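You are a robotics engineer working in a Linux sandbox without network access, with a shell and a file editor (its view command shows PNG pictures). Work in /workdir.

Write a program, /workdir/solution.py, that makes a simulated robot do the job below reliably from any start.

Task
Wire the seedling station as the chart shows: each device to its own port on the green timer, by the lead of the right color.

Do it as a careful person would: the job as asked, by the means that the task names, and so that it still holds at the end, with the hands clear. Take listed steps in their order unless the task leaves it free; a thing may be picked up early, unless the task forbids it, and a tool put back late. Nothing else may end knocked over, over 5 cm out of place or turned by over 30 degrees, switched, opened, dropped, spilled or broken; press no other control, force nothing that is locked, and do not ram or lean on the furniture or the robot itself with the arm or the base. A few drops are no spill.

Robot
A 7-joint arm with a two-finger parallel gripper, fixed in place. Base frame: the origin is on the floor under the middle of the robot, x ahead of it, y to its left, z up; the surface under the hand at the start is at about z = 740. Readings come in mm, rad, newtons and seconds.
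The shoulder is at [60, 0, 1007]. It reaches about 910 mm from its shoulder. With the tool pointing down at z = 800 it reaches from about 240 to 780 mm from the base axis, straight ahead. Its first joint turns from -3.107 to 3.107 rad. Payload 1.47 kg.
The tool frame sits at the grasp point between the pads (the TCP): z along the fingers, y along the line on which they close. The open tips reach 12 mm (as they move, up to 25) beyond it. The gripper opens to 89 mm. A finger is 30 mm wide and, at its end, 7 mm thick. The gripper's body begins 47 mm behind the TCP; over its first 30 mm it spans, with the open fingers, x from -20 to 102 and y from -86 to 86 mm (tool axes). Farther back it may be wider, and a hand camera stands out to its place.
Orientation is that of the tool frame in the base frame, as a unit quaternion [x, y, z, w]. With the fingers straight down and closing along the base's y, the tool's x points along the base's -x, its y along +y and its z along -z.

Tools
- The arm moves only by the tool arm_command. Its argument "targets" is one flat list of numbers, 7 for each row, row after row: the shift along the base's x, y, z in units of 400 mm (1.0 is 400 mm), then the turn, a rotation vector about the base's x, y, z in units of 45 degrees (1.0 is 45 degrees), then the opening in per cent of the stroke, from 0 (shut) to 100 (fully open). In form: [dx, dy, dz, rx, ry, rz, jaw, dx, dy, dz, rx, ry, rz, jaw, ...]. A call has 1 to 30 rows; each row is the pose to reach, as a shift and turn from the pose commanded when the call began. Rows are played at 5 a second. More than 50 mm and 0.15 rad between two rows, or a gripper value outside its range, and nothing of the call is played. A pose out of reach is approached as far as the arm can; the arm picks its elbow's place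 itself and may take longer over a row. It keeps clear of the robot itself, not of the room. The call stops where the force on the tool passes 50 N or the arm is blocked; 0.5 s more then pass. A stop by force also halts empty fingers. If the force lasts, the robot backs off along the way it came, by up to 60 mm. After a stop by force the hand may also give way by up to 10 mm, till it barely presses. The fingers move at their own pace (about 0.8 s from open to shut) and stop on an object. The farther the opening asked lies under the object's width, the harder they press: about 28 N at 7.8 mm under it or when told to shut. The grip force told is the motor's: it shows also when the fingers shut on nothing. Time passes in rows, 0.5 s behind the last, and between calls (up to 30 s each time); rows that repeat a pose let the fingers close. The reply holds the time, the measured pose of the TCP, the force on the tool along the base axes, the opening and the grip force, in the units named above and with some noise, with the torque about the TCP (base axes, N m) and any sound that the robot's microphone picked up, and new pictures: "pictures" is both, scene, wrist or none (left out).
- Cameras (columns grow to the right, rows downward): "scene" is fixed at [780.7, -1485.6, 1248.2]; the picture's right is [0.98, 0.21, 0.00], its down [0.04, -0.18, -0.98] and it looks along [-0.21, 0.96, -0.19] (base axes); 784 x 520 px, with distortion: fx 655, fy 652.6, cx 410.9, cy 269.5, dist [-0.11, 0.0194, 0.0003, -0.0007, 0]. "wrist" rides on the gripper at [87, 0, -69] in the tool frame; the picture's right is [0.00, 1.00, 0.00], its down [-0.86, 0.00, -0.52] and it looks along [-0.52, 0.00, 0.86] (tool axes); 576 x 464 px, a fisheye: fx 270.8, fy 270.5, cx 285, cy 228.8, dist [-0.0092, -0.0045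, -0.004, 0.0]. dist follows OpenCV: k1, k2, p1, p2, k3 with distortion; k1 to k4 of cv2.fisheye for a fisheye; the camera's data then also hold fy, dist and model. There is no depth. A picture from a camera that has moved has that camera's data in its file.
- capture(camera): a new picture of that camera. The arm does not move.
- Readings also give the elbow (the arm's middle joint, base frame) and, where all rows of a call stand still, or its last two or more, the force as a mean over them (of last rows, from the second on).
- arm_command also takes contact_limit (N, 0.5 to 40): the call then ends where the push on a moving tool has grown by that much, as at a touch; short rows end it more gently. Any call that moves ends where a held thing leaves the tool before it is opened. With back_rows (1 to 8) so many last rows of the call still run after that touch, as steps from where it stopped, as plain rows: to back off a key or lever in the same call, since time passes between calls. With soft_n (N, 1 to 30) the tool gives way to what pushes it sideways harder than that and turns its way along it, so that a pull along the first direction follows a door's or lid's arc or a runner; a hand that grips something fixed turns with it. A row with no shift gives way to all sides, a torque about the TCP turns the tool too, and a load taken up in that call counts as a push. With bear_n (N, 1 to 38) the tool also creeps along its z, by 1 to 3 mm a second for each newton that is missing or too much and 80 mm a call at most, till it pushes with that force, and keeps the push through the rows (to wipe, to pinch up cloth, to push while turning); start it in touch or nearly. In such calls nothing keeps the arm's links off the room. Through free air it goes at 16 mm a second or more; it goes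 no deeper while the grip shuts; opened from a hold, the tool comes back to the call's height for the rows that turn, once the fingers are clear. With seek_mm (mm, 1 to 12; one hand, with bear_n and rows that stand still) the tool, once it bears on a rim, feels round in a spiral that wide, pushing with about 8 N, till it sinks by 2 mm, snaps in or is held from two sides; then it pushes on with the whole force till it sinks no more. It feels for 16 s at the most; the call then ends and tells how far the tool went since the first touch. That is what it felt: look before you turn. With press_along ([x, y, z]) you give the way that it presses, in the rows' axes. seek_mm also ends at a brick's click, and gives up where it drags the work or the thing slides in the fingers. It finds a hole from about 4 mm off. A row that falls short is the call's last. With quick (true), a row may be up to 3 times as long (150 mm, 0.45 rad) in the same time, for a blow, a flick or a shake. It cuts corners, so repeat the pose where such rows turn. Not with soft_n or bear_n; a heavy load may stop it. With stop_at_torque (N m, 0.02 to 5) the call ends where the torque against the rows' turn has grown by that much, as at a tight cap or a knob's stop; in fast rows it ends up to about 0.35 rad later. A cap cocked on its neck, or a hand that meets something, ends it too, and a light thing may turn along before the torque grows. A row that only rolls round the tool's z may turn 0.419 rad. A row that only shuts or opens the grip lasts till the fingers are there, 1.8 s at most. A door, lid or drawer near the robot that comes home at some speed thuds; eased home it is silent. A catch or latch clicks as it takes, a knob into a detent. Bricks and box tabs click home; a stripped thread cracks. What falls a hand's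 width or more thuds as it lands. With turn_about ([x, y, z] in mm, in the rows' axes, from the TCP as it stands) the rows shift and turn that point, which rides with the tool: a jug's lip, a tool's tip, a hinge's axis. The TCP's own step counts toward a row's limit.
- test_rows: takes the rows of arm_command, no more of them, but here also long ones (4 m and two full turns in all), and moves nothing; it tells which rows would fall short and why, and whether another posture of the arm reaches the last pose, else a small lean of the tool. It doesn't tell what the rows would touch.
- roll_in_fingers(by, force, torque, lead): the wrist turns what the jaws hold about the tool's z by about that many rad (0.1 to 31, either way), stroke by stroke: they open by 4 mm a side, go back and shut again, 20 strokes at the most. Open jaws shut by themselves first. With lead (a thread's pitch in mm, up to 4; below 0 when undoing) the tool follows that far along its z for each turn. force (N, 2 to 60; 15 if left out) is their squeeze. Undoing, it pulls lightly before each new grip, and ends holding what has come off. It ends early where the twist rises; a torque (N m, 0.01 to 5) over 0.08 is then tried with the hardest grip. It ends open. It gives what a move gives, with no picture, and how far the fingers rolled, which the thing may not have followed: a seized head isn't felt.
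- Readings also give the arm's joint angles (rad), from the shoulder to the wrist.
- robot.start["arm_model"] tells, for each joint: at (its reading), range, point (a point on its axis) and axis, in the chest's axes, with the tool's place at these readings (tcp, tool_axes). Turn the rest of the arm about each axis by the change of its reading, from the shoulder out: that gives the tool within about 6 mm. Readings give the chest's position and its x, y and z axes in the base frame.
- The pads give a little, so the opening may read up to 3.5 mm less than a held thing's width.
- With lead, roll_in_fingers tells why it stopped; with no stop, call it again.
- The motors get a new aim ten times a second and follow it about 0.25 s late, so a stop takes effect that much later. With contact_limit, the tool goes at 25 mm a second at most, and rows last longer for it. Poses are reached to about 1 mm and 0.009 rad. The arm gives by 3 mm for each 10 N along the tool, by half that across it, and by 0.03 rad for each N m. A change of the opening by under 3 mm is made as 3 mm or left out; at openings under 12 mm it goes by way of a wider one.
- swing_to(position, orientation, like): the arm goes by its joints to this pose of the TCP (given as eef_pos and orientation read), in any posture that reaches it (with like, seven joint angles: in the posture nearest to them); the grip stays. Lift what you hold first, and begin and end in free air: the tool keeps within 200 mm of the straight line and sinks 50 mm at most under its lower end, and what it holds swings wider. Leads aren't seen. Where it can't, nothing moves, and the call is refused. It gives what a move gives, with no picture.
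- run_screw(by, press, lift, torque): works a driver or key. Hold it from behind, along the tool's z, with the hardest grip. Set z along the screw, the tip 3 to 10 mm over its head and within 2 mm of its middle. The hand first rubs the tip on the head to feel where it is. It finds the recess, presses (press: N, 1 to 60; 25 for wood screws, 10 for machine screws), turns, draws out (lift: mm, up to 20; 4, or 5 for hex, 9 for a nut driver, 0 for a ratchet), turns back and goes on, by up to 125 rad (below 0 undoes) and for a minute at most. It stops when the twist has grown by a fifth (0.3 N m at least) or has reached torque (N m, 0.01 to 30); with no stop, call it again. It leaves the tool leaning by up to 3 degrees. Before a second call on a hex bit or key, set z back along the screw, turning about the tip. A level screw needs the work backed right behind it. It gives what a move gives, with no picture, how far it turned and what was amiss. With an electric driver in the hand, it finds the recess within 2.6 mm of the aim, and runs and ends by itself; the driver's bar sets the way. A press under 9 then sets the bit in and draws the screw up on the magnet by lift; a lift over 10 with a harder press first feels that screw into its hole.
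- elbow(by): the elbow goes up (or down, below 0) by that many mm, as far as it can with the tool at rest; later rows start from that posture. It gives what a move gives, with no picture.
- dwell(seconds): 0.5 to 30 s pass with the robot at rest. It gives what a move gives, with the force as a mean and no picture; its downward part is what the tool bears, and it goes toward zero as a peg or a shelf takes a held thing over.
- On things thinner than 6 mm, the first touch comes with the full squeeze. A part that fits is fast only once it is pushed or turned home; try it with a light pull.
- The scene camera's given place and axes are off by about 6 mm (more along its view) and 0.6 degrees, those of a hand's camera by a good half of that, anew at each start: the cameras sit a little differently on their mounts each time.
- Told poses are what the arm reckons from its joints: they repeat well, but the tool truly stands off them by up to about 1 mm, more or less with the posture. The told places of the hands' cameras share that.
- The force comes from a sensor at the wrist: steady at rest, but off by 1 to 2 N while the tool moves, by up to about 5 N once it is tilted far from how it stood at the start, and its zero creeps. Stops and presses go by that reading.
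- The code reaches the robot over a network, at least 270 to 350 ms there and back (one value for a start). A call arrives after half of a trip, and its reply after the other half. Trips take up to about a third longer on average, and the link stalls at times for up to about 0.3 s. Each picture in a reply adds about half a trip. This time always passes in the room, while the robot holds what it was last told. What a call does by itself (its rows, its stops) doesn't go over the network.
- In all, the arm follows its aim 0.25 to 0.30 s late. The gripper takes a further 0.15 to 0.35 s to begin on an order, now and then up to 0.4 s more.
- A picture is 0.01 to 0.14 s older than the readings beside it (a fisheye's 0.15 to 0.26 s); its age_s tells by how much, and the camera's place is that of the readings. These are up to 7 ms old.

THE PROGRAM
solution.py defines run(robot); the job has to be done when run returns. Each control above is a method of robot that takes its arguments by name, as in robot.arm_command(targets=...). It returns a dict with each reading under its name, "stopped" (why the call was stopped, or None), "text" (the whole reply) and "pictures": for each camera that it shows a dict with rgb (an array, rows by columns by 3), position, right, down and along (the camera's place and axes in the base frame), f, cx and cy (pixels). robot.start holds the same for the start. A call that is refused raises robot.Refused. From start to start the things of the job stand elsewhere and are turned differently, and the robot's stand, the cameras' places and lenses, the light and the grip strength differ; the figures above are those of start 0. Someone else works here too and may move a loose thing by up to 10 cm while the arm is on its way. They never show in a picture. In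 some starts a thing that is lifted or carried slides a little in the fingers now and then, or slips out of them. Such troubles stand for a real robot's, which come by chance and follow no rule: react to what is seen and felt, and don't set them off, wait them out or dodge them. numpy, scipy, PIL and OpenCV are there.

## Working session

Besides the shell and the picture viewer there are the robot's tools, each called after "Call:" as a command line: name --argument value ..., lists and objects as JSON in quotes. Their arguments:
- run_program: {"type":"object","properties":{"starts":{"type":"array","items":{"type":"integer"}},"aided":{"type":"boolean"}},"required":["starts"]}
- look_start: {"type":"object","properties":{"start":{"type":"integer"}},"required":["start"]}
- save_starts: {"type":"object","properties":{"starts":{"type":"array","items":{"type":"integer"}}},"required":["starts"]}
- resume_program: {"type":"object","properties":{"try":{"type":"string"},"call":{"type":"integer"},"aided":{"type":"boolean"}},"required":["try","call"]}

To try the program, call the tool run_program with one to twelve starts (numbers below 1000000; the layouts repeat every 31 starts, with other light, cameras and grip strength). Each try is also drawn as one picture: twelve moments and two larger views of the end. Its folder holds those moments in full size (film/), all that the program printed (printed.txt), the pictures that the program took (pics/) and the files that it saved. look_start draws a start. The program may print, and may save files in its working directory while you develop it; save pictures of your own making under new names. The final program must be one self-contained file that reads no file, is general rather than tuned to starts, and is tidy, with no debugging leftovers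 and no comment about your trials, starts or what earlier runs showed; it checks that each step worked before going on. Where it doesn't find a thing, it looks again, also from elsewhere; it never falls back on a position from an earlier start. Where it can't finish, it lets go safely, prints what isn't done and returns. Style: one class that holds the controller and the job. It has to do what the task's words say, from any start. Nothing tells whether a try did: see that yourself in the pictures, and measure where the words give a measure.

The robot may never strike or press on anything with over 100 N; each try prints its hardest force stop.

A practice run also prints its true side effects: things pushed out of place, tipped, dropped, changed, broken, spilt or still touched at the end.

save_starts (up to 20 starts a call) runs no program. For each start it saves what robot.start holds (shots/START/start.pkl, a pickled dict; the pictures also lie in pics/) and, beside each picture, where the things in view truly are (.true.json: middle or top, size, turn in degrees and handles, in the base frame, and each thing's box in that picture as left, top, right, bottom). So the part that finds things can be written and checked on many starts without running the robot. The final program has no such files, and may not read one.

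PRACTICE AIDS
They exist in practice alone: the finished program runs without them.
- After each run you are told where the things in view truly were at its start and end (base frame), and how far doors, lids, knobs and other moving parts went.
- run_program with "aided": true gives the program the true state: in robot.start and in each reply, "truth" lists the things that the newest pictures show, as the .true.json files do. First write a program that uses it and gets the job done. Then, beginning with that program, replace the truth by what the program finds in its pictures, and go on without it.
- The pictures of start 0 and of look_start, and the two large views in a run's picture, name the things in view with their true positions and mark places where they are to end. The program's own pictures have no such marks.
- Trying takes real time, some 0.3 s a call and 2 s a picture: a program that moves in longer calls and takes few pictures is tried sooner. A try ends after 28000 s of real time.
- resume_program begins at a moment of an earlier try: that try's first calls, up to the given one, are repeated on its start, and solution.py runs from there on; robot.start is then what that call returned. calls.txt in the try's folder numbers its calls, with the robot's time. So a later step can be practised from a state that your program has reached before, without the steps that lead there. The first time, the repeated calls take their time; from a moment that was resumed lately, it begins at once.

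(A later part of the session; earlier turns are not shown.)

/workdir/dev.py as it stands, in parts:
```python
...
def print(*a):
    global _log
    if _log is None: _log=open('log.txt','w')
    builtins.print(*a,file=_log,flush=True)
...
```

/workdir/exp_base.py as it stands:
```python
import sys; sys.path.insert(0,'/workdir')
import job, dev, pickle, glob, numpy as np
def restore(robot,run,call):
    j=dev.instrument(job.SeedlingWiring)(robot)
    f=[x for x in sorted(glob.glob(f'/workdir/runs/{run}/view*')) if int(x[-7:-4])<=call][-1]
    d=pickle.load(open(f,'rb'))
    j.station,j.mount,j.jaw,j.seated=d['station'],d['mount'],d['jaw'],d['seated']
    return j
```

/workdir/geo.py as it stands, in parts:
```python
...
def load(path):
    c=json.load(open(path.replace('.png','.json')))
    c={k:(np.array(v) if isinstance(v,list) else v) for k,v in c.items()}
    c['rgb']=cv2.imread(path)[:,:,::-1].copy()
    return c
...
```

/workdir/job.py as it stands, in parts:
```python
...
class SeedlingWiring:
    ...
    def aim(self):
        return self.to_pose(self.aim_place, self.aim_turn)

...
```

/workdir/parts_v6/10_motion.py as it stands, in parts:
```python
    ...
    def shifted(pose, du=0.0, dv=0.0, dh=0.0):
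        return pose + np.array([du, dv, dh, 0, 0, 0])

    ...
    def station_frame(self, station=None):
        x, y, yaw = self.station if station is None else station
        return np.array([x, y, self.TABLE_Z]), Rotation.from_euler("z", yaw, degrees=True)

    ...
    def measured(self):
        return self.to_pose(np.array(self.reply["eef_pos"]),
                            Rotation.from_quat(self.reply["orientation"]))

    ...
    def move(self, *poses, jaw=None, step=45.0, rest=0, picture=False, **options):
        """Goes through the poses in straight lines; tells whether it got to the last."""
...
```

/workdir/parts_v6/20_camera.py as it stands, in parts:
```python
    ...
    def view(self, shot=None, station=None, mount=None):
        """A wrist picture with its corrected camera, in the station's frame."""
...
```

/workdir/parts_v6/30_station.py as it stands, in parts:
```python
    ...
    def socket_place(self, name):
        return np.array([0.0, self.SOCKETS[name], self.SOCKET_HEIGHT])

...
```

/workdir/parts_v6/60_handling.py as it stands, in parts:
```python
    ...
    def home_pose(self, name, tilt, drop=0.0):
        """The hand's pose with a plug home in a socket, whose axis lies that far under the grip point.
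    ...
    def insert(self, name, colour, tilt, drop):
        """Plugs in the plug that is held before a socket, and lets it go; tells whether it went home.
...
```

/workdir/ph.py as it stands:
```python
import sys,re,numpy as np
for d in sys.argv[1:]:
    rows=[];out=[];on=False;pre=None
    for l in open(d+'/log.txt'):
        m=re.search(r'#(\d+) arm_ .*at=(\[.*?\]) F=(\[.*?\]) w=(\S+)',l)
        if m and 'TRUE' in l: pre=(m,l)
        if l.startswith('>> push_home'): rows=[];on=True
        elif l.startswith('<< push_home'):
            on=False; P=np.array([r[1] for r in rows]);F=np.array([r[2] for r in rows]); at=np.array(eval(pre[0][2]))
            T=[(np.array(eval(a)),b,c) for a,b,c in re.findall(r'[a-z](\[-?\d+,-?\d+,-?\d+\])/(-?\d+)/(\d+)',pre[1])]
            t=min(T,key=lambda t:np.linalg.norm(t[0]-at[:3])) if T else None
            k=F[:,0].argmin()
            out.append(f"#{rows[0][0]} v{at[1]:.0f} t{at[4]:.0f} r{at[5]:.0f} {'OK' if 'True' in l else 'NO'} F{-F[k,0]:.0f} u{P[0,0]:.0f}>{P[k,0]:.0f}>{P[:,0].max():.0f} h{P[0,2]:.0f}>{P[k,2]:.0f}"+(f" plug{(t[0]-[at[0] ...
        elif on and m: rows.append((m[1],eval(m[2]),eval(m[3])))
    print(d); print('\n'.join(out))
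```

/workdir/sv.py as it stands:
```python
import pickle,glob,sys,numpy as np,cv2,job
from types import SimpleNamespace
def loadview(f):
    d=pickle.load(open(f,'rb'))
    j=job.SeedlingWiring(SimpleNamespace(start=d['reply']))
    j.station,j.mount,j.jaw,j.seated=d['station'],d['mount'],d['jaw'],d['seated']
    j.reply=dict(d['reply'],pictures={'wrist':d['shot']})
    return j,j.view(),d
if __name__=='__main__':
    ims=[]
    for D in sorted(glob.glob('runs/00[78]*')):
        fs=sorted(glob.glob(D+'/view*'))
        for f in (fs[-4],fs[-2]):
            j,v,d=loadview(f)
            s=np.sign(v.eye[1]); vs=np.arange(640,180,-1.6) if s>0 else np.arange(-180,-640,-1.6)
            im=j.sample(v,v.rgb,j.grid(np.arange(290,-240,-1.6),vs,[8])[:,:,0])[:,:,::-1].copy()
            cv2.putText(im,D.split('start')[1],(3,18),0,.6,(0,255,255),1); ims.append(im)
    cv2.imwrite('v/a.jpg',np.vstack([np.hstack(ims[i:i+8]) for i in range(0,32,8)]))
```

```bash
cd /workdir && cat > held.py <<'EOF'
import glob,pickle,numpy as np,cv2
from sv import loadview
def samples(pats):
    out=[]
    for pat in pats:
      for f in sorted(glob.glob(f'runs/{pat}/view*')):
        d=pickle.load(open(f,'rb')); p=d['pose']
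        if d['jaw']==0 and abs(p[0]+41)<2 and d['truth'] and 14<d['reply']['opening']<24:
            j,v,d=loadview(f); org,fr=j.station_frame()
            T=[(fr.inv().apply(np.array(t['centre'])-org),t) for t in d['truth'] if t['name'].endswith('plug')]
            c,t=min(T,key=lambda t:np.linalg.norm(t[0]-p[:3]))
            out.append(dict(f=f,c=c,tilt=t['tilt'],colour=t['name'].split()[0],pose=p,t=t))
    return out
if __name__=='__main__':
    S=samples(['01[45]_*','020_*']); pickle.dump(S,open('held.pkl','wb')); print(len(S),S[0]['t'])
    pick=[s for s in S if '020_start40' in s['f']][:12]+S[::27][:12]
    ims=[]
    for s in pick:
        im=pickle.load(open(s['f'],'rb'))['shot']['rgb'][::-1,::-1,::-1][125:275,245:335]
        im=cv2.resize(im,None,fx=1.7,fy=1.7,interpolation=cv2.INTER_CUBIC); cv2.putText(im,f"{s['c'][0]-s['pose'][0]:.0f} {s['c'][2]-s['pose'][2]:.0f} {s['tilt']}-{s['pose'][4]:.0f}",(3,16),0,.55,(0,255,255),1); ims.append(im)
    cv2.imwrite('v/a.jpg',np.vstack([np.hstack(ims[:12]),np.hstack(ims[12:24])]))
EOF
python held.py
```

```text
340 {'name': 'yellow plug', 'centre': [295.0, 420.0, 780.0], 'size': [16.0, 16.0, 52.0], 'yaw': -45.0, 'tilt': 90, 'foot_top_z': [772.0, 788.0]}
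```

View /workdir/v/a.jpg

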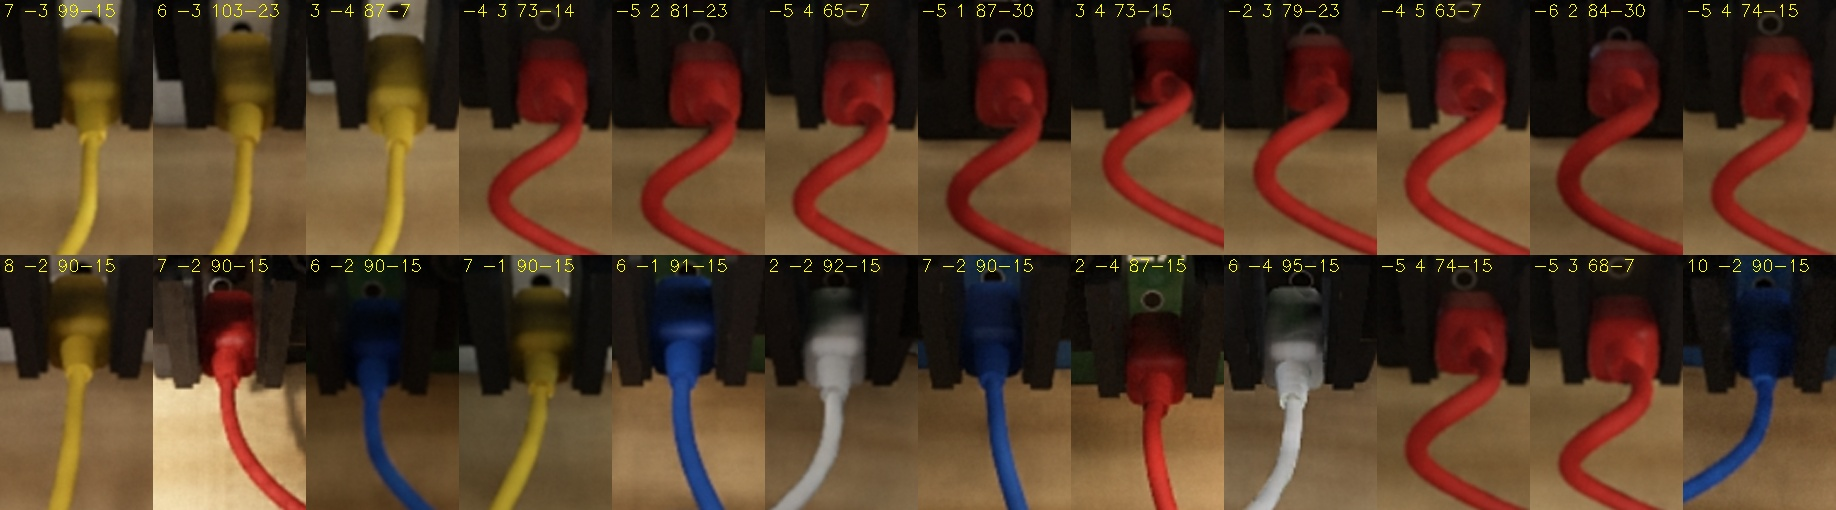

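```bash
cd /workdir && python ph.py runs/020_start{37,30,60} | cut -c1-70 | awk 'NR%9==2||NR%9==3||NR%9==1'; cat > solution.py <<'EOF'
import sys; sys.path.insert(0,'/workdir')
from exp_base import *
RUN,CALL='020_start37',int(open('/workdir/call.txt').read())
def run(robot):
    j=restore(robot,RUN,CALL); out=open('exp.txt','w')
    p=j.measured(); name=min(j.SOCKETS,key=lambda n:abs(j.SOCKETS[n]-p[1])); tilt=p[4]; drop=p[2]-40
    org,fr=j.station_frame(); mouth=org+fr.apply(j.socket_place(name))
    def wrench():
        r=j.reply; F=np.array(r.get('mean force',r['force'])); T=np.array(r['torque'])
        return F,T
    print(j.reply['text'],file=out)
    for extra,dh,lim in [(0,0,9),(0,4,12),(0,-4,12),(0,6,12),(0,-6,12),(0,9,12),(0,-9,12),(6,0,18),(-6,0,18),(12,0,22),(-12,0,22),(18,0,22),(-18,0,22)]:
        home=j.home_pose(name,tilt+extra,drop+dh-.58*extra)
        j.move(j.shifted(home,du=-18),step=8,rest=3,picture=True); j.view()
        F0,T0=wrench()
        t=[t for t in j.reply['truth'] if t['name'].endswith('plug')]; t=min(t,key=lambda t:np.linalg.norm(np.array(t['centre'])-mouth))
        line=f"extra {extra} dh {dh} true {t['tilt']}:"
        j.move(j.shifted(home,du=-3),step=3,contact_limit=3.5); j.move(rest=2)
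        for _ in range(9):
            F,T=wrench(); F=F-F0; T=T-T0; now=j.measured()
            M=fr.inv().apply(T*1000+np.cross(np.array(j.reply['eef_pos'])-mouth,F)); f=fr.inv().apply(F)
            line+=f" [u{now[0]:.1f} h{now[2]-home[2]:.1f} F{-f[0]:.0f},{f[2]:.0f} M{M[1]:.0f},{M[2]:.0f}]"
            if -f[0]>lim or 'snap' in j.reply['text']: line+=' SNAP'*('snap' in j.reply['text']); break
            j.move(j.aim()+np.r_[2.5,.35*f[1],.6+.35*f[2],.8*(home-now)[3:]],rest=2,pressing=True)
        print(line,file=out,flush=True)
        j.move(j.measured(),step=8,rest=2)
        j.move(j.shifted(j.aim(),du=-16),step=4,contact_limit=40)
EOF
ls runs/020_start37/view* | head -12 | tr '\n' ' '
```

```text
runs/020_start37
#24 v157 t15 r0 OK F14 u-29>-26>-23 h40>40 plug[6,0,40]/-0/93
#60 v25 t15 r8 OK F21 u-30>-26>-22 h41>41 plug[6,0,40]/-0/93
runs/020_start30
#25 v158 t15 r0 OK F36 u-26>-21>-15 h40>40 plug[2,0,38]/-0/97
#67 v26 t15 r-2 OK F14 u-31>-27>-25 h47>48 plug[8,-1,40]/-0/90
runs/020_start60
#25 v158 t15 r-0 OK F23 u-30>-25>-21 h42>43 plug[6,0,41]/-0/90
#70 v27 t15 r-0 OK F20 u-32>-27>-23 h42>42 plug[7,-1,40]/-0/90
runs/020_start37/view_001.pkl runs/020_start37/view_002.pkl runs/020_start37/view_003.pkl runs/020_start37/view_004.pkl runs/020_start37/view_006.pkl runs/020_start37/view_007.pkl runs/020_start37/view_009.pkl runs/020_start37/view_023.pkl runs/020_start37/view_036.pkl runs/020_start37/view_038.pkl runs/020_start37/view_059.pkl runs/020_start37/view_076.pkl 
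```

```bash
cd /workdir && cat solution.py && cat devsol.py && cat exp_base.py && wc -l parts/*
```

```text
import sys; sys.path.insert(0,'/workdir')
from exp_base import *
RUN,CALL='020_start37',int(open('/workdir/call.txt').read())
def run(robot):
    j=restore(robot,RUN,CALL); out=open('exp.txt','w')
    p=j.measured(); name=min(j.SOCKETS,key=lambda n:abs(j.SOCKETS[n]-p[1])); tilt=p[4]; drop=p[2]-40
    org,fr=j.station_frame(); mouth=org+fr.apply(j.socket_place(name))
    def wrench():
        r=j.reply; F=np.array(r.get('mean force',r['force'])); T=np.array(r['torque'])
        return F,T
    print(j.reply['text'],file=out)
    for extra,dh,lim in [(0,0,9),(0,4,12),(0,-4,12),(0,6,12),(0,-6,12),(0,9,12),(0,-9,12),(6,0,18),(-6,0,18),(12,0,22),(-12,0,22),(18,0,22),(-18,0,22)]:
        home=j.home_pose(name,tilt+extra,drop+dh-.58*extra)
        j.move(j.shifted(home,du=-18),step=8,rest=3,picture=True); j.view()
        F0,T0=wrench()
        t=[t for t in j.reply['truth'] if t['name'].endswith('plug')]; t=min(t,key=lambda t:np.linalg.norm(np.array(t['centre'])-mouth))
        line=f"extra {extra} dh {dh} true {t['tilt']}:"
        j.move(j.shifted(home,du=-3),step=3,contact_limit=3.5); j.move(rest=2)
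        for _ in range(9):
            F,T=wrench(); F=F-F0; T=T-T0; now=j.measured()
            M=fr.inv().apply(T*1000+np.cross(np.array(j.reply['eef_pos'])-mouth,F)); f=fr.inv().apply(F)
            line+=f" [u{now[0]:.1f} h{now[2]-home[2]:.1f} F{-f[0]:.0f},{f[2]:.0f} M{M[1]:.0f},{M[2]:.0f}]"
            if -f[0]>lim or 'snap' in j.reply['text']: line+=' SNAP'*('snap' in j.reply['text']); break
            j.move(j.aim()+np.r_[2.5,.35*f[1],.6+.35*f[2],.8*(home-now)[3:]],rest=2,pressing=True)
        print(line,file=out,flush=True)
        j.move(j.measured(),step=8,rest=2)
        j.move(j.shifted(j.aim(),du=-16),step=4,contact_limit=40)
import sys; sys.path.insert(0,'/workdir')
import job, dev
def run(robot):
    dev.instrument(job.SeedlingWiring)(robot).work()
import sys; sys.path.insert(0,'/workdir')
import job, dev, pickle, glob, numpy as np
def restore(robot,run,call):
    j=dev.instrument(job.SeedlingWiring)(robot)
    f=[x for x in sorted(glob.glob(f'/workdir/runs/{run}/view*')) if int(x[-7:-4])<=call][-1]
    d=pickle.load(open(f,'rb'))
    j.station,j.mount,j.jaw,j.seated=d['station'],d['mount'],d['jaw'],d['seated']
    return j
   80 parts/00_head.py
  266 parts/10_motion.py
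   55 parts/20_camera.py
  130 parts/30_station.py
  193 parts/40_leads.py
  218 parts/50_grips.py
  211 parts/60_handling.py
   66 parts/70_job.py
    4 parts/99_tail.py
 1223 total
```

```bash
cd /workdir && cat parts/00_head.py parts/10_motion.py parts/20_camera.py
```

```text
"""Wires the seedling station: four leads, each from a timer port to its device.

Places are given in the station's frame, in mm: u into the front faces, v to
the left along them, h above the table, from the foot of the timer's front.
A hand pose is (u, v, h, yaw, tilt, roll) of the point that holds a plug's axis.
Yaw is where a held plug points, tilt leans the finger tips that way, and roll
leans them to the left of it (degrees).
"""
from contextlib import suppress
from functools import lru_cache
from itertools import product
from types import SimpleNamespace

import cv2
import numpy as np
from scipy import ndimage
from scipy.optimize import least_squares, minimize
from scipy.sparse.csgraph import dijkstra
from scipy.spatial.distance import cdist
from scipy.spatial.transform import Rotation


class SeedlingWiring:
    # The station: its sockets from left to right, and the wiring on its chart.
    SOCKETS = {"heat mat": 236.5, "grow lamp": 157.5, "timer FAN": 78.0, "timer LAMP": 26.0,
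               "timer PROBE": -26.0, "timer HEAT": -78.0, "soil probe": -157.5, "fan": -236.5}
    CHART = {"yellow": ("timer LAMP", "grow lamp"), "red": ("timer HEAT", "heat mat"),
             "blue": ("timer PROBE", "soil probe"), "white": ("timer FAN", "fan")}
    SOCKET_HEIGHT = 40.0
    TABLE_Z = 740.0
    BENCH = (-195.0, 300.0, -580.0, 590.0)
    # Solids as (u0, u1, v0, v1, h0, h1).
    CHART_ZONE = np.array([(172 + 0.3 * h, 400, -460, 150, h, h + 40) for h in range(0, 280, 40)])
    SOLIDS = np.array([
        (0, 80, -108, 108, 0, 115),       # timer
        (0, 60, 204, 269, 0, 76),         # heat mat controller
        (0, 80, 125, 190, 0, 76),         # lamp base
        (0, 80, -190, -125, 0, 76),       # probe box
        (0, 80, -269, -204, 0, 76),       # fan base
        (33, 70, -291, -182, 100, 162),   # fan ring
        (33, 70, -278, -195, 76, 186),
        (102, 184, -197, -115, 0, 72),    # pot
        (50, 150, -163, -151, 72, 135),   # probe wire
        (48, 110, 150, 165, 76, 190),     # lamp arm
        (100, 330, 150, 165, 160, 340),
        (185, 380, 165, 308, 0, 62),      # seed tray
        (26, 54, 269, 290, 0, 7),         # screw tabs
        (26, 54, -290, -269, 0, 7),
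    ], float)

    # A lead. Its plug's body, sleeve and first bit of cord as (back, front, half width, heights).
    CORD_RADIUS = 2.0
    PLUG_WIDTH = 16.0
    PLUG_SHAPE = ((-15, 15, 8, (0, 4, 8, 12, 16)), (-26, -15, 4, (6, 10)), (-36, -26, 2, (7,)))

    # The robot.
    SHOULDER = np.array([60.0, 0.0, 1007.0])
    GRIP_DEPTH = 20.5    # from the TCP to a held plug's axis
    TIP_DEPTH = 25.0     # from the TCP to the tips, at small openings
    STROKE = 89.0
    TILT = 15.0
    SETBACK = 6.0        # from a plug's middle back to where it is held
    HOVER = 60.0         # how far from a grip the hand takes its last look
    DRAG_HEIGHT = 30.0
    LANE = -120.0        # u of the free lane in front of the station

    def __init__(self, robot):
        self.robot = robot
        self.reply = robot.start
        self.station = np.zeros(3)       # x, y and yaw in the base frame
        self.mount = np.zeros(6)         # correction of the wrist camera's turn and place
        self.jaw = self.STROKE
        self.follow_arm()
        self.seated = {}                 # socket: colour of the plug in it
        self.cords = {colour: np.zeros((0, 2)) for colour in self.CHART}    # points where a lead showed
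        self.last_seen = {}              # colour: where its loose end was last
        self.plugs = []                  # the loose plugs of the lead in work
        self.failures = []               # grips on it that came to nothing, each with a weight
        self.drags = 0                   # how often it has been moved

    # ------------------------------------------------------------------ frames

    @staticmethod
    def heading(yaw):
        return np.array([np.cos(np.radians(yaw)), np.sin(np.radians(yaw))])

    @staticmethod
    def direction(way):
        return np.degrees(np.arctan2(way[..., 1], way[..., 0]))

    @staticmethod
    def wrap(angle):
        return (angle + 180.0) % 360.0 - 180.0

    @staticmethod
    def tool_turn(pose):
        return Rotation.from_euler("ZXY", [pose[3], pose[5], 180.0 - pose[4]], degrees=True)

    @staticmethod
    def shifted(pose, du=0.0, dv=0.0, dh=0.0):
        return pose + np.array([du, dv, dh, 0, 0, 0])

    def backed(self, pose, distance):
        """The pose, drawn back along the fingers."""
        return self.shifted(pose, *self.tool_turn(pose).apply([0, 0, -distance]))

    def station_frame(self, station=None):
        x, y, yaw = self.station if station is None else station
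        return np.array([x, y, self.TABLE_Z]), Rotation.from_euler("z", yaw, degrees=True)

    def to_base(self, pose):
        """The TCP's place and turn in the base frame for a hand pose."""
        origin, frame = self.station_frame()
        turn = frame * self.tool_turn(pose)
        return origin + frame.apply(pose[:3]) - turn.apply([0, 0, self.GRIP_DEPTH]), turn

    def to_pose(self, place, turn):
        origin, frame = self.station_frame()
        yaw, roll, pitch = (frame.inv() * turn).as_euler("ZXY", degrees=True)
        near = self.aim_yaw - self.station[2]
        point = frame.inv().apply(place + turn.apply([0, 0, self.GRIP_DEPTH]) - origin)
        return np.r_[point, near + self.wrap(yaw - near), self.wrap(180.0 - pitch), roll]

    def aim(self):
        return self.to_pose(self.aim_place, self.aim_turn)

    def measured(self):
        return self.to_pose(np.array(self.reply["eef_pos"]),
                            Rotation.from_quat(self.reply["orientation"]))

    def follow_arm(self):
        """Takes the measured pose as the aim, with the whole turns that the last joint has made."""
        self.aim_place = np.array(self.reply["eef_pos"], float)
        self.aim_turn = Rotation.from_quat(self.reply["orientation"])
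        yaw = self.aim_turn.as_euler("ZXY", degrees=True)[0]
        near = self.direction(self.aim_place - self.SHOULDER) + 180 - np.degrees(self.reply["joint angles"][6])
        self.aim_yaw = near + self.wrap(yaw - near)

    def force(self):
        force = self.reply.get("mean force", self.reply["force"])
        return self.station_frame()[1].inv().apply(force)

    def shoulder(self):
        (x, y), (cos, sin) = self.SHOULDER[:2] - self.station[:2], self.heading(self.station[2])
        return np.array([cos * x + sin * y, cos * y - sin * x, self.SHOULDER[2] - self.TABLE_Z])

    def bearing(self, point):
        """The direction in which a point lies from the shoulder."""
        return self.direction(np.asarray(point[:2]) - self.shoulder()[:2])

    def wrist(self, pose):
        """The way from the shoulder to the wrist, and how far the arm stretches for it."""
        along = self.tool_turn(pose).apply([0, 0, 1])
        span = pose[:3] - (247 + self.GRIP_DEPTH) * along - self.shoulder()
        axial = span @ along
        return span, np.hypot(np.linalg.norm(span - axial * along) - 76, axial)

    def stop_yaw(self, pose):
        """The yaw at which the hand points along the forearm. The last joint's stops lie there and a turn on."""
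        span, stretch = self.wrist(pose)
        level, stretch = np.hypot(*span[:2]), np.clip(stretch, 100, 648)
        bend = 13 + np.degrees(np.arccos((351 ** 2 - 298 ** 2 + stretch ** 2) / (702 * stretch)))
        cos, sin = self.heading(np.degrees(np.arctan2(span[2], level - 60)) - bend)
        forearm = self.tool_turn(pose).inv().apply(np.r_[cos * span[:2] / level, sin])
        bearing = self.bearing(pose)
        return bearing + self.wrap(pose[3] - self.direction(-forearm) - bearing)

    def wound(self, pose, slack=9.0):
        """The pose with the whole turns of yaw that the last joint allows, nearest to the present.

        The elbow makes up for a little slack beyond the stops.
        """
        stop, now = self.stop_yaw(pose), self.aim()[3]
        offset = self.wrap(pose[3] - stop)
        yaws = [stop + turn for turn in (offset, offset + 360) if -slack <= turn <= 360 + slack]
        return np.r_[pose[:3], min(yaws, key=lambda yaw: abs(yaw - now)), pose[4:]]

    def within_stops(self, pose, margin):
        stop = self.stop_yaw(pose)
        return np.r_[pose[:3], np.clip(pose[3], stop + margin, stop + 360 - margin), pose[4:]]

    def in_reach(self, pose, slack=0.0):
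        return 155 - slack < self.wrist(pose)[1] < 630 + slack

    def pulled_in(self, pose):
        """The pose, brought toward the shoulder or away from it till the arm reaches it."""
        pose = np.array(pose, float)
        outward = self.heading(self.bearing(pose))
        for _ in range(100):
            if self.in_reach(pose, -10):
                break
            pose[:2] += outward * (5 if self.wrist(pose)[1] < 400 else -5)
        return pose

    # ------------------------------------------------------------------ room for the hand

    def hand_solids(self, jaw):
        """The hand's body and fingers as boxes in the tool frame, at an opening in mm."""
        half = jaw / 2
        tip = self.TIP_DEPTH - 13 * max(0.0, (jaw - 20) / 69) ** 2
        body = [(-38, 38, -52, 52, -160, -70), (-46, 46, -46, 46, -250, -160),
                (30, 103, -20, 20, -110, -47), (-66, -38, -22, 22, -140, -92)]
        fingers = [(-16, 16, *sorted((side * half, side * (half + reach))), top, bottom)
                   for side in (-1, 1)
                   for reach, top, bottom in ((7, tip - 20, tip), (14, tip - 48, tip - 16),
                                              (26, tip - 75, tip - 42), (45, -100, tip - 62))]
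        return np.array(body, float), np.array(fingers, float)

    @lru_cache(maxsize=None)
    def hand_points(self, jaw):
        """Points on the hand's surface, from the grip point, in the tool's axes."""
        points = []
        for box in np.vstack(self.hand_solids(jaw)).reshape(-1, 3, 2):
            ticks = [np.linspace(low, high, 2 + int((high - low) // 28)) for low, high in box]
            block = self.grid(*ticks).reshape(-1, 3)
            points.append(block[((block == box[:, 0]) | (block == box[:, 1])).any(1)])
        return np.vstack(points) - [0, 0, self.GRIP_DEPTH]

    def solids(self):
        """The station's solids and the plugs that are in it."""
        plugs = [(-42, 0, self.SOCKETS[name] - 9, self.SOCKETS[name] + 9, 31, 49) for name in self.seated]
        return np.vstack([self.SOLIDS, *plugs])

    @staticmethod
    def distance_to(boxes, points):
        squares = 0.0
        for axis in range(3):
            x = points[:, axis, None]
            squares += np.maximum(np.maximum(boxes[:, 2 * axis] - x, x - boxes[:, 2 * axis + 1]), 0) ** 2
        return np.sqrt(squares.min(1))

    def clearance(self, pose, jaw):
        """How far the hand stays from the station and its chart."""
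        points = self.hand_points(round(jaw)) @ self.tool_turn(pose).as_matrix().T + pose[:3]
        return self.distance_to(np.vstack([self.solids(), self.CHART_ZONE]), points).min()

    def room_along(self, poses, jaw):
        """The least clearance on a way; below 0 if a part of it is out of reach."""
        room = np.inf
        for start, goal in zip(poses, poses[1:]):
            change = goal - start
            count = 2 + int(max(np.linalg.norm(change[:3]) / 15, np.linalg.norm(change[3:]) / 8))
            for pose in np.linspace(start, goal, count)[1:]:
                room = min(room, self.clearance(pose, jaw) if self.in_reach(pose, 6) else -1)
                if room <= 0:
                    return room
        return room

    # ------------------------------------------------------------------ motion

    def move(self, *poses, jaw=None, step=45.0, rest=0, picture=False, **options):
        """Goes through the poses in straight lines; tells whether it got to the last."""
        self.jaw = self.jaw if jaw is None else jaw
        path, last = [], self.aim()
        for pose in poses:
            change = pose - last
            turn = np.radians(abs(change[3:]).sum())
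            count = int(np.ceil(max((np.linalg.norm(change[:3]) + 25 * turn) / step, turn / 0.135)))
            path += [last + change * (i + 1) / count for i in range(count)]
            last = pose
        path += [last] * max(rest, 2 * picture, not path)
        for first in range(0, len(path), 30):
            if picture and first + 30 >= len(path):
                options["pictures"] = "wrist"
            if not self.play(path[first:first + 30], **options):
                return False
        return True

    def play(self, path, pressing=False, **options):
        """Sends one call. The next one starts from the measured pose, unless a push is kept up."""
        goals = [self.to_base(pose) for pose in path]
        rows = [np.r_[(place - self.aim_place) / 400,
                      (turn * self.aim_turn.inv()).as_rotvec() / (np.pi / 4),
                      np.clip(100 * self.jaw / self.STROKE, 0, 100)] for place, turn in goals]
        self.reply = self.robot.arm_command(targets=np.ravel(rows).tolist(), **options)
        arrived = not self.reply["stopped"] and "out of reach" not in self.reply["text"]
        self.follow_arm()
        if arrived and pressing:
            self.aim_place, self.aim_turn = goals[-1]
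        return arrived

    def in_lane(self, pose):
        """The pose in the lane that lies nearest, and keeps the arm off the mast on the robot's left."""
        u, shoulder = min(pose[0], self.LANE), self.shoulder()
        v = shoulder[1] + (u - shoulder[0]) * np.tan(np.radians(min(85 - self.station[2], 80)))
        return np.r_[u, min(pose[1], v), pose[2:5], 0]

    def routes(self, start, goal, heights, by_lane):
        """Ways from pose to pose that go up, over or along the lane, and down; the shorter first."""
        for height in heights:
            up, over = (self.pulled_in(self.backed(p, max(0.0, height - p[2]))) for p in (start, goal))
            if not by_lane:
                yield [up, over, goal]
            for wide in (0, 40, 80):
                out, back = (self.pulled_in(self.shifted(p, dv=np.sign(p[1]) * wide * (p[0] > -30)))
                             for p in (up, over))
                leave, enter = (self.in_lane(np.r_[p[:2], height, p[3:]]) for p in (out, back))
                lane = [self.within_stops(self.pulled_in(pose), 15) for pose in np.linspace(leave, enter, 5)]
                yield [up, out, *lane, back, over, goal]

    def route(self, goal, heights, by_lane=False):
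        """The first way to a pose on which the hand is free, else the one with the most room."""
        start, best = self.aim(), (-np.inf, None)
        jaw = max(self.jaw, self.reply["opening"])
        enough = max(2.0, min(15.0, self.clearance(start, jaw), self.clearance(goal, jaw)) - 3)
        for way in self.routes(start, goal, heights, by_lane):
            room = self.room_along([start, *way], jaw)
            if room >= enough:
                return way
            best = max(best, (room, way), key=lambda option: option[0])
        return best[1]

    def travel(self, goal, jaw=None, **options):
        """Takes the empty hand to a pose. It narrows before it goes, and opens when it is there."""
        jaw = self.jaw if jaw is None else jaw
        self.jaw = min(self.jaw, jaw)
        goal = self.wound(np.array(goal, float))
        change = goal - self.aim()
        near = np.hypot(*change[:2]) < 70 and abs(change[3]) < 60
        way = self.route(goal, (50, 110, 170, 230)[not near:])
        if jaw > self.jaw:
            return self.move(*way) and self.move(jaw=jaw, **options)
        return self.move(*way, **options)

    def raise_elbow(self):
        """Undoes the elbow's sideways drift, which else takes the arm to the mast or the first joint to its stop."""
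        if 0.3 < abs(self.reply["joint angles"][2]) < 1.6:
            self.reply = self.robot.elbow(by=200)
            self.follow_arm()

    def straighten_arm(self):
        """Raises the elbow; if the shoulder has turned too far for that, the empty hand swings it back."""
        self.raise_elbow()
        if abs(self.reply["joint angles"][2]) > 1.1:
            pose = self.aim()
            offset = np.clip(pose[3] - self.bearing(pose), 30, 330)
            pose = self.pulled_in(self.in_lane(np.r_[pose[:2], 280, 0, 0, 0]))
            pose[3] = self.bearing(pose) + offset
            self.move(*self.route(pose, (110, 170)))
            like = [np.radians(self.direction(self.aim_place - self.SHOULDER)), 0, 0, 2, 0, 1,
                    np.radians(180 - offset)]
            with suppress(self.robot.Refused):
                self.reply = self.robot.swing_to(position=self.reply["eef_pos"], like=list(map(float, like)),
                                                 orientation=self.reply["orientation"])
                self.follow_arm()

    # ------------------------------------------------------------------ camera

    def view(self, shot=None, station=None, mount=None):
        """A wrist picture with its corrected camera, in the station's frame."""
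        shot = self.reply["pictures"]["wrist"] if shot is None else shot
        mount = self.mount if mount is None else mount
        origin, frame = self.station_frame(station)
        told = np.array([shot["right"], shot["down"], shot["along"]], float)
        axes = Rotation.from_rotvec(mount[:3]).as_matrix() @ told @ frame.as_matrix()
        eye = frame.inv().apply(shot["position"] + mount[3:] @ told - origin)
        return SimpleNamespace(shot=shot, rgb=shot["rgb"], axes=axes, eye=eye)

    def look(self, pose=None, **options):
        """The view from a pose, or from as near to it as the arm got."""
        if pose is None or not self.travel(pose, picture=True, **options):
            self.move(picture=True)
        if "wrist" not in self.reply.get("pictures", {}):
            return self.view(self.robot.capture(camera="wrist")["pictures"]["wrist"])
        return self.view()

    @staticmethod
    def lens(shot, angle):
        return angle * np.polyval([*shot["dist"][3::-1], 1.0], angle * angle)

    def project(self, view, points):
        shot = view.shot
        x, y, z = np.moveaxis((points - view.eye) @ view.axes.T, -1, 0)
        radius = np.hypot(x, y) + 1e-9
        scale = self.lens(shot, np.minimum(np.arctan2(radius, z), 1.4)) / radius
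        return np.stack([shot["cx"] + shot["f"] * scale * x, shot["cy"] + shot["fy"] * scale * y], -1)

    def rays(self, view, pixels):
        shot = view.shot
        x, y = (pixels[..., 0] - shot["cx"]) / shot["f"], (pixels[..., 1] - shot["cy"]) / shot["fy"]
        radius = np.hypot(x, y) + 1e-9
        angle = radius
        for _ in range(4):
            angle = angle * radius / self.lens(shot, np.minimum(angle, 1.4))
        side = np.sin(angle) / radius
        return np.stack([side * x, side * y, np.cos(angle)], -1) @ view.axes

    def sample(self, view, image, points):
        """An image's values where a grid of points shows in it."""
        pixels = self.project(view, points).astype(np.float32)
        return cv2.remap(image, pixels[..., 0], pixels[..., 1], cv2.INTER_LINEAR)

    @staticmethod
    def grid(us, vs, hs):
        return np.stack(np.meshgrid(us, vs, hs, indexing="ij"), -1).astype(float)

    @staticmethod
    def above(value, level, width):
        """A soft threshold."""
        return 0.5 + 0.5 * np.tanh((value - level) / (2 * width))
```

```bash
cd /workdir && cat parts/60_handling.py parts/70_job.py parts/99_tail.py
```

```text
    # ------------------------------------------------------------------ handling

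    def holds(self, kind):
        """Whether the opening fits a kind of grip. A direct grip may be on a plug's sides or on its edges."""
        widths = {"direct": [(14.0, 17.5), (21.3, 23.3)], "plug": [(6.0, 30.0)], "cord": [(0.6, 10.0)]}[kind]
        return any(low < self.reply["opening"] < high for low, high in widths)

    def lookouts(self, colour):
        """Poses from which the table is searched, the nearest to a lead's last place first."""
        hint = self.last_seen.get(colour, [0, 400 * np.sign(self.SOCKETS[self.CHART[colour][0]])])
        spots = [(0, 420, 190), (0, -420, 190), (-60, 180, 170), (-60, -180, 170), (110, 450, 210), (110, -450, 210)]
        spots.sort(key=lambda spot: np.hypot(*np.subtract(spot[:2], hint)) + 3 * max(spot[0], 0))
        for u, v, h in spots:
            bearing, now = self.bearing((u, v)), self.aim()
            side = 1 if now[3] - self.bearing(now) < 180 else -1
            yield self.pulled_in([u, v, h, bearing + side * (20 if side * v < 0 or abs(v) < 300 else 8), 0, 0])

    def find_grip(self, colour):
        """Looks for a lead, then again from just above the best grip on it; None if there is none."""
        self.plugs, self.cords[colour] = [], np.zeros((0, 2))
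        for thorough in (False, True):
            for lookout in self.lookouts(colour):
                self.straighten_arm()
                grip = self.choose_grip(self.survey(lookout, colour, self.STROKE), colour, thorough)
                for _ in range(5):
                    if not grip:
                        break
                    table = self.survey(self.backed(grip.pose, self.HOVER), colour, grip.jaw)
                    earlier, grip = grip, self.choose_grip(table, colour, thorough)
                    if grip and self.is_ready(grip):
                        return grip
                    self.failures.append((earlier, 1.5))
        return None

    def is_ready(self, grip):
        """Whether the hand stands right above a grip that it has just seen well."""
        change = self.backed(self.wound(grip.pose, slack=14), self.HOVER) - self.aim()
        seen = grip.kind == "cord" or (grip.plug.fresh and (grip.plug.sure > 0.08 or grip.kind != "direct"))
        return seen and np.hypot(*change[:2]) < 25 and abs(change[3:]).sum() < 30

    def lower(self, pose):
        """Eases the fingers down to a pose, or to just over what they touch; tells how far above it they are."""
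        if not self.move(pose, step=4, contact_limit=3.5):
            self.move(self.shifted(self.aim(), dh=0.8))
        return self.measured()[2] - pose[2]

    def take(self, grip):
        """Lowers the fingers round a plug or a cord and shuts them; tells whether they hold it."""
        pose = self.wound(grip.pose, slack=14)
        self.raise_elbow()
        if not self.move(self.backed(pose, self.HOVER - 10), self.backed(pose, 26), jaw=grip.jaw, rest=1):
            return False
        if grip.kind == "cord":
            landed = self.lower(self.shifted(pose, dh=-3)) < 6.5
        else:
            landed = self.lower(pose) + pose[2] < self.tip_height(pose, grip.jaw) + 8
        if landed:
            self.move(jaw=0, rest=3)
        return landed and self.holds(grip.kind)

    def rake(self, grip):
        """Sets the shut fingers on a plug and slides it along; tells whether they went all the way."""
        pose = self.wound(grip.pose, slack=14)
        self.raise_elbow()
        landed = (self.move(self.backed(pose, self.HOVER - 10), self.shifted(pose, dh=14), jaw=0, rest=1)
                  and self.lower(self.shifted(pose, dh=-2)) < 12)
        sunk = self.shifted(self.aim(), dh=-1.5)
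        return landed and self.move(sunk, sunk + grip.way[0] - grip.pose, step=8, contact_limit=15)

    def let_go(self, jaw=30.0):
        """Opens the fingers and draws them up, high enough for any loop of cord to slip off them."""
        if self.jaw < jaw:
            self.move(jaw=jaw, rest=2)
        low = self.aim()
        clear = self.pulled_in(self.backed(low, self.HOVER))
        tops = [self.within_stops(self.pulled_in(np.r_[self.backed(low, height - low[2])[:4], 0, 0]), 15)
                for height in (240, 160) if height > clear[2]]
        way = [clear, *[top for top in tops if self.room_along([clear, top], jaw) > 5][:1]]
        for opening in (self.jaw, 10.0, 45.0):
            self.move(*way, jaw=opening, step=15, contact_limit=4)
            if "force" not in (self.reply["stopped"] or ""):
                break
            self.move(clear, self.backed(low, 30), step=15, contact_limit=10)

    def haul(self, way, limit):
        """Takes what is held along a way; tells whether it got there. If the cord catches, it gives it slack."""
        passed = [self.aim()]
        for pose in way:
            self.raise_elbow()
            if not self.move(pose, step=25, contact_limit=limit):
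                back = next((p for p in passed[::-1] if np.linalg.norm((p - self.aim())[:3]) > 40), passed[0])
                share = min(1.0, 50 / (np.linalg.norm((back - self.aim())[:3]) + 1e-6))
                self.move(self.aim() + share * (back - self.aim()), step=15)
                return False
            passed.append(pose)
        return True

    def set_down(self):
        """Lowers what the fingers hold onto the table, right below."""
        pose = self.aim()
        pose[2] = self.tip_height(pose, 30.0) + 1.5
        if self.reply["opening"] > 0.6 and self.room_along([self.aim(), pose], 30.0) > 2:
            self.move(pose, step=8, contact_limit=3.5)

    def lay_aside(self, colour, tilt):
        """Lays the held plug, which is level at that tilt, on a bare spot of the table, and keeps hold of it."""
        self.move(self.within_stops(np.r_[self.aim()[:4], tilt, 0], 0), contact_limit=6)
        self.survey(None, colour, 0)
        plug = SimpleNamespace(place=self.aim()[[0, 1, 3]], colour=colour)
        way = self.plan_drag(SimpleNamespace(pose=self.aim(), plug=plug, leash=0.0), [])[1]
        arrived = bool(way) and self.haul(way, 6)
        self.set_down()
        return arrived

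    def grip_anew(self):
        """Lets the plug in the fingers settle flat on the table, and grips it again."""
        pose, jaw = self.aim(), self.reply["opening"] + 5
        pose[2] = self.tip_height(pose, jaw) + 1.2
        self.move(jaw=jaw, rest=2)
        landed = self.lower(pose) < 6
        self.move(jaw=0, rest=3)
        return landed and self.holds("direct")

    def push_home(self, home):
        """Pushes the held plug straight in till it clicks; tells whether it did."""
        zero = self.force()
        self.move(self.shifted(home, du=-14), self.shifted(home, du=-3), step=3, contact_limit=3.5)
        clicked = "snap" in self.reply["text"]
        self.move(rest=2)
        for _ in range(16):
            force, now = self.force() - zero, self.measured()
            if clicked or -force[0] > 40 or now[0] > home[0] + 5:
                break
            step = np.r_[2.5, 0.35 * force[1], 0.6 + 0.35 * force[2], 0.8 * (home - now)[3:]]
            arrived = self.move(self.aim() + step, rest=2, pressing=True)
            clicked = "snap" in self.reply["text"]
            if not arrived:
                break
        self.move(np.r_[self.measured()[:3], home[3:]], step=8, rest=2)
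        return clicked

    def home_pose(self, name, tilt, drop=0.0):
        """The hand's pose with a plug home in a socket, whose axis lies that far under the grip point.

        The hand rolls about the plug where the last joint would else go the long way round and wind the cord up.
        """
        yaw = 360.0 * round(self.aim()[3] / 360)
        for roll in np.arange(0.0, 31.0, 2) * (-1 if yaw else 1):
            cos, sin = drop * self.heading(roll)
            pose = np.array([-15 - self.SETBACK, self.SOCKETS[name] - sin, self.SOCKET_HEIGHT + cos, yaw, tilt, roll])
            if self.within_stops(pose, 5)[3] == yaw:
                break
        return pose

    def carry(self, front):
        """Carries the held plug to a pose before a socket, higher each time that its lead catches."""
        for heights in ((70, 110, 170), (170,), (250,)):
            if self.haul(self.route(front, heights, by_lane=True), 7) or not self.holds("direct"):
                return self.holds("direct")
        return False

    def insert(self, name, colour, tilt, drop):
        """Plugs in the plug that is held before a socket, and lets it go; tells whether it went home.

        One that jams may lie askew in the fingers, so the hand then tries other tilts.
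        """
        for extra in (0, 8, -8, 15):
            home = self.home_pose(name, tilt + extra, drop - 0.26 * extra)
            if extra and self.clearance(self.shifted(home, du=-6), self.PLUG_WIDTH) < 1:
                continue
            self.move(self.shifted(home, du=-20), step=8, rest=3, picture=True)
            self.view()
            if not self.holds("direct"):
                break
            if self.push_home(home):
                self.seated[name] = colour
                self.let_go(self.reply["opening"] + 11)
                return True
            self.move(self.shifted(self.aim(), du=-16), step=5, contact_limit=30)
        self.move(self.shifted(self.aim(), du=-20), step=8, contact_limit=10)
        return False

    def plug_in(self, colour):
        """Takes the plug just gripped to the nearer of its free sockets and plugs it in, or lays it down."""
        free = [name for name in self.CHART[colour] if name not in self.seated]
        name = min(free, key=lambda name: abs(self.SOCKETS[name] - self.aim()[1]))
        for last_try in (False, True):
            held = self.measured()
            tilt, drop = held[4], held[2] - max(self.PLUG_WIDTH, self.reply["opening"]) / 2
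            arrived = self.carry(self.shifted(self.home_pose(name, tilt, drop), du=-26))
            if arrived and self.insert(name, colour, tilt, drop):
                return True
            self.last_seen[colour] = self.aim()[:2]
            if not (self.holds("plug") and self.lay_aside(colour, tilt) and arrived and not last_try
                    and self.grip_anew()):
                break
        self.let_go()
        return False

    def reseat(self, name, colour, gap):
        """Takes a plug that hangs loose in its socket, draws it out and plugs it in anew."""
        pose = self.shifted(self.home_pose(name, self.TILT), du=-gap)
        if self.travel(self.backed(pose, self.HOVER), jaw=30.0) and self.lower(self.wound(pose)) < 3:
            self.move(jaw=0, rest=3)
        if self.jaw == 0 and self.holds("direct"):
            self.move(self.shifted(self.aim(), du=-15), step=3, contact_limit=40)
            if self.insert(name, colour, self.TILT, 0.0):
                return
            self.lay_aside(colour, self.TILT)
        self.let_go()

    # ------------------------------------------------------------------ the job

    def wire(self, colour):
        """Plugs in the loose ends of a lead."""
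        self.failures, self.drags = [], 0
        for _ in range(10):
            grip = self.loose_ends(colour) and self.find_grip(colour)
            if not grip:
                break
            if grip.kind == "rake":
                self.failures.append((grip, 2.0 if self.rake(grip) else 4.0))
                self.let_go(0.0)
            elif not self.take(grip):
                self.failures.append((grip, 4.0))
                self.let_go(grip.jaw)
            elif grip.kind == "direct":
                self.plug_in(colour)
            else:
                self.drags += 1
                self.failures.append((grip, 1.5 if self.haul(grip.way, 6) else 4.0))
                self.set_down()
                self.let_go()

    def inspect(self):
        """Looks down on each plug that was put in. Forgets those that are gone, and reseats the loose ones."""
        gaps = dict.fromkeys(self.seated, np.inf)
        self.straighten_arm()
        for v in (130, -130, *(self.SOCKETS[name] + 30 for name in self.seated)):
            names = [name for name in gaps if gaps[name] > 2.5 and abs(self.SOCKETS[name] - v) < 110]
            if names:
                view = self.look(self.pulled_in([-118, v, 110, 180, 0, 0]), jaw=30.0)
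                for name in names:
                    gaps[name] = min(gaps[name], self.plug_gap(view, name, self.seated[name]))
        faults = {name: self.seated.pop(name) for name in gaps if gaps[name] > 2.5}
        for name, colour in faults.items():
            self.last_seen[colour] = np.array([self.LANE, self.SOCKETS[name]])
            if gaps[name] < np.inf:
                self.reseat(name, colour, gaps[name])
        print(np.round([*gaps.values()], 1))
        return not faults

    def wire_all(self):
        """Goes over the leads till each plug is seen to be in, three times at the most, and takes the hand away."""
        for _ in range(3):
            for colour in self.CHART:
                self.wire(colour)
            if self.inspect() and len(self.seated) == len(self.SOCKETS):
                break
        self.travel(self.pulled_in(np.r_[self.LANE, self.aim()[1], 260, self.aim()[3], 0, 0]))

    def work(self):
        try:
            if self.find_station():
                self.wire_all()
            else:
                print("The station was not found.")
        except self.robot.Refused as refusal:
            print(f"The robot refused a call: {refusal}")
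            with suppress(self.robot.Refused):
                if self.jaw == 0:
                    self.set_down()
                self.let_go()
        for colour, ends in self.CHART.items():
            for name in ends:
                if name not in self.seated:
                    print(f"Not done: the {colour} lead is not plugged into the {name} socket.")


def run(robot):
    SeedlingWiring(robot).work()
```

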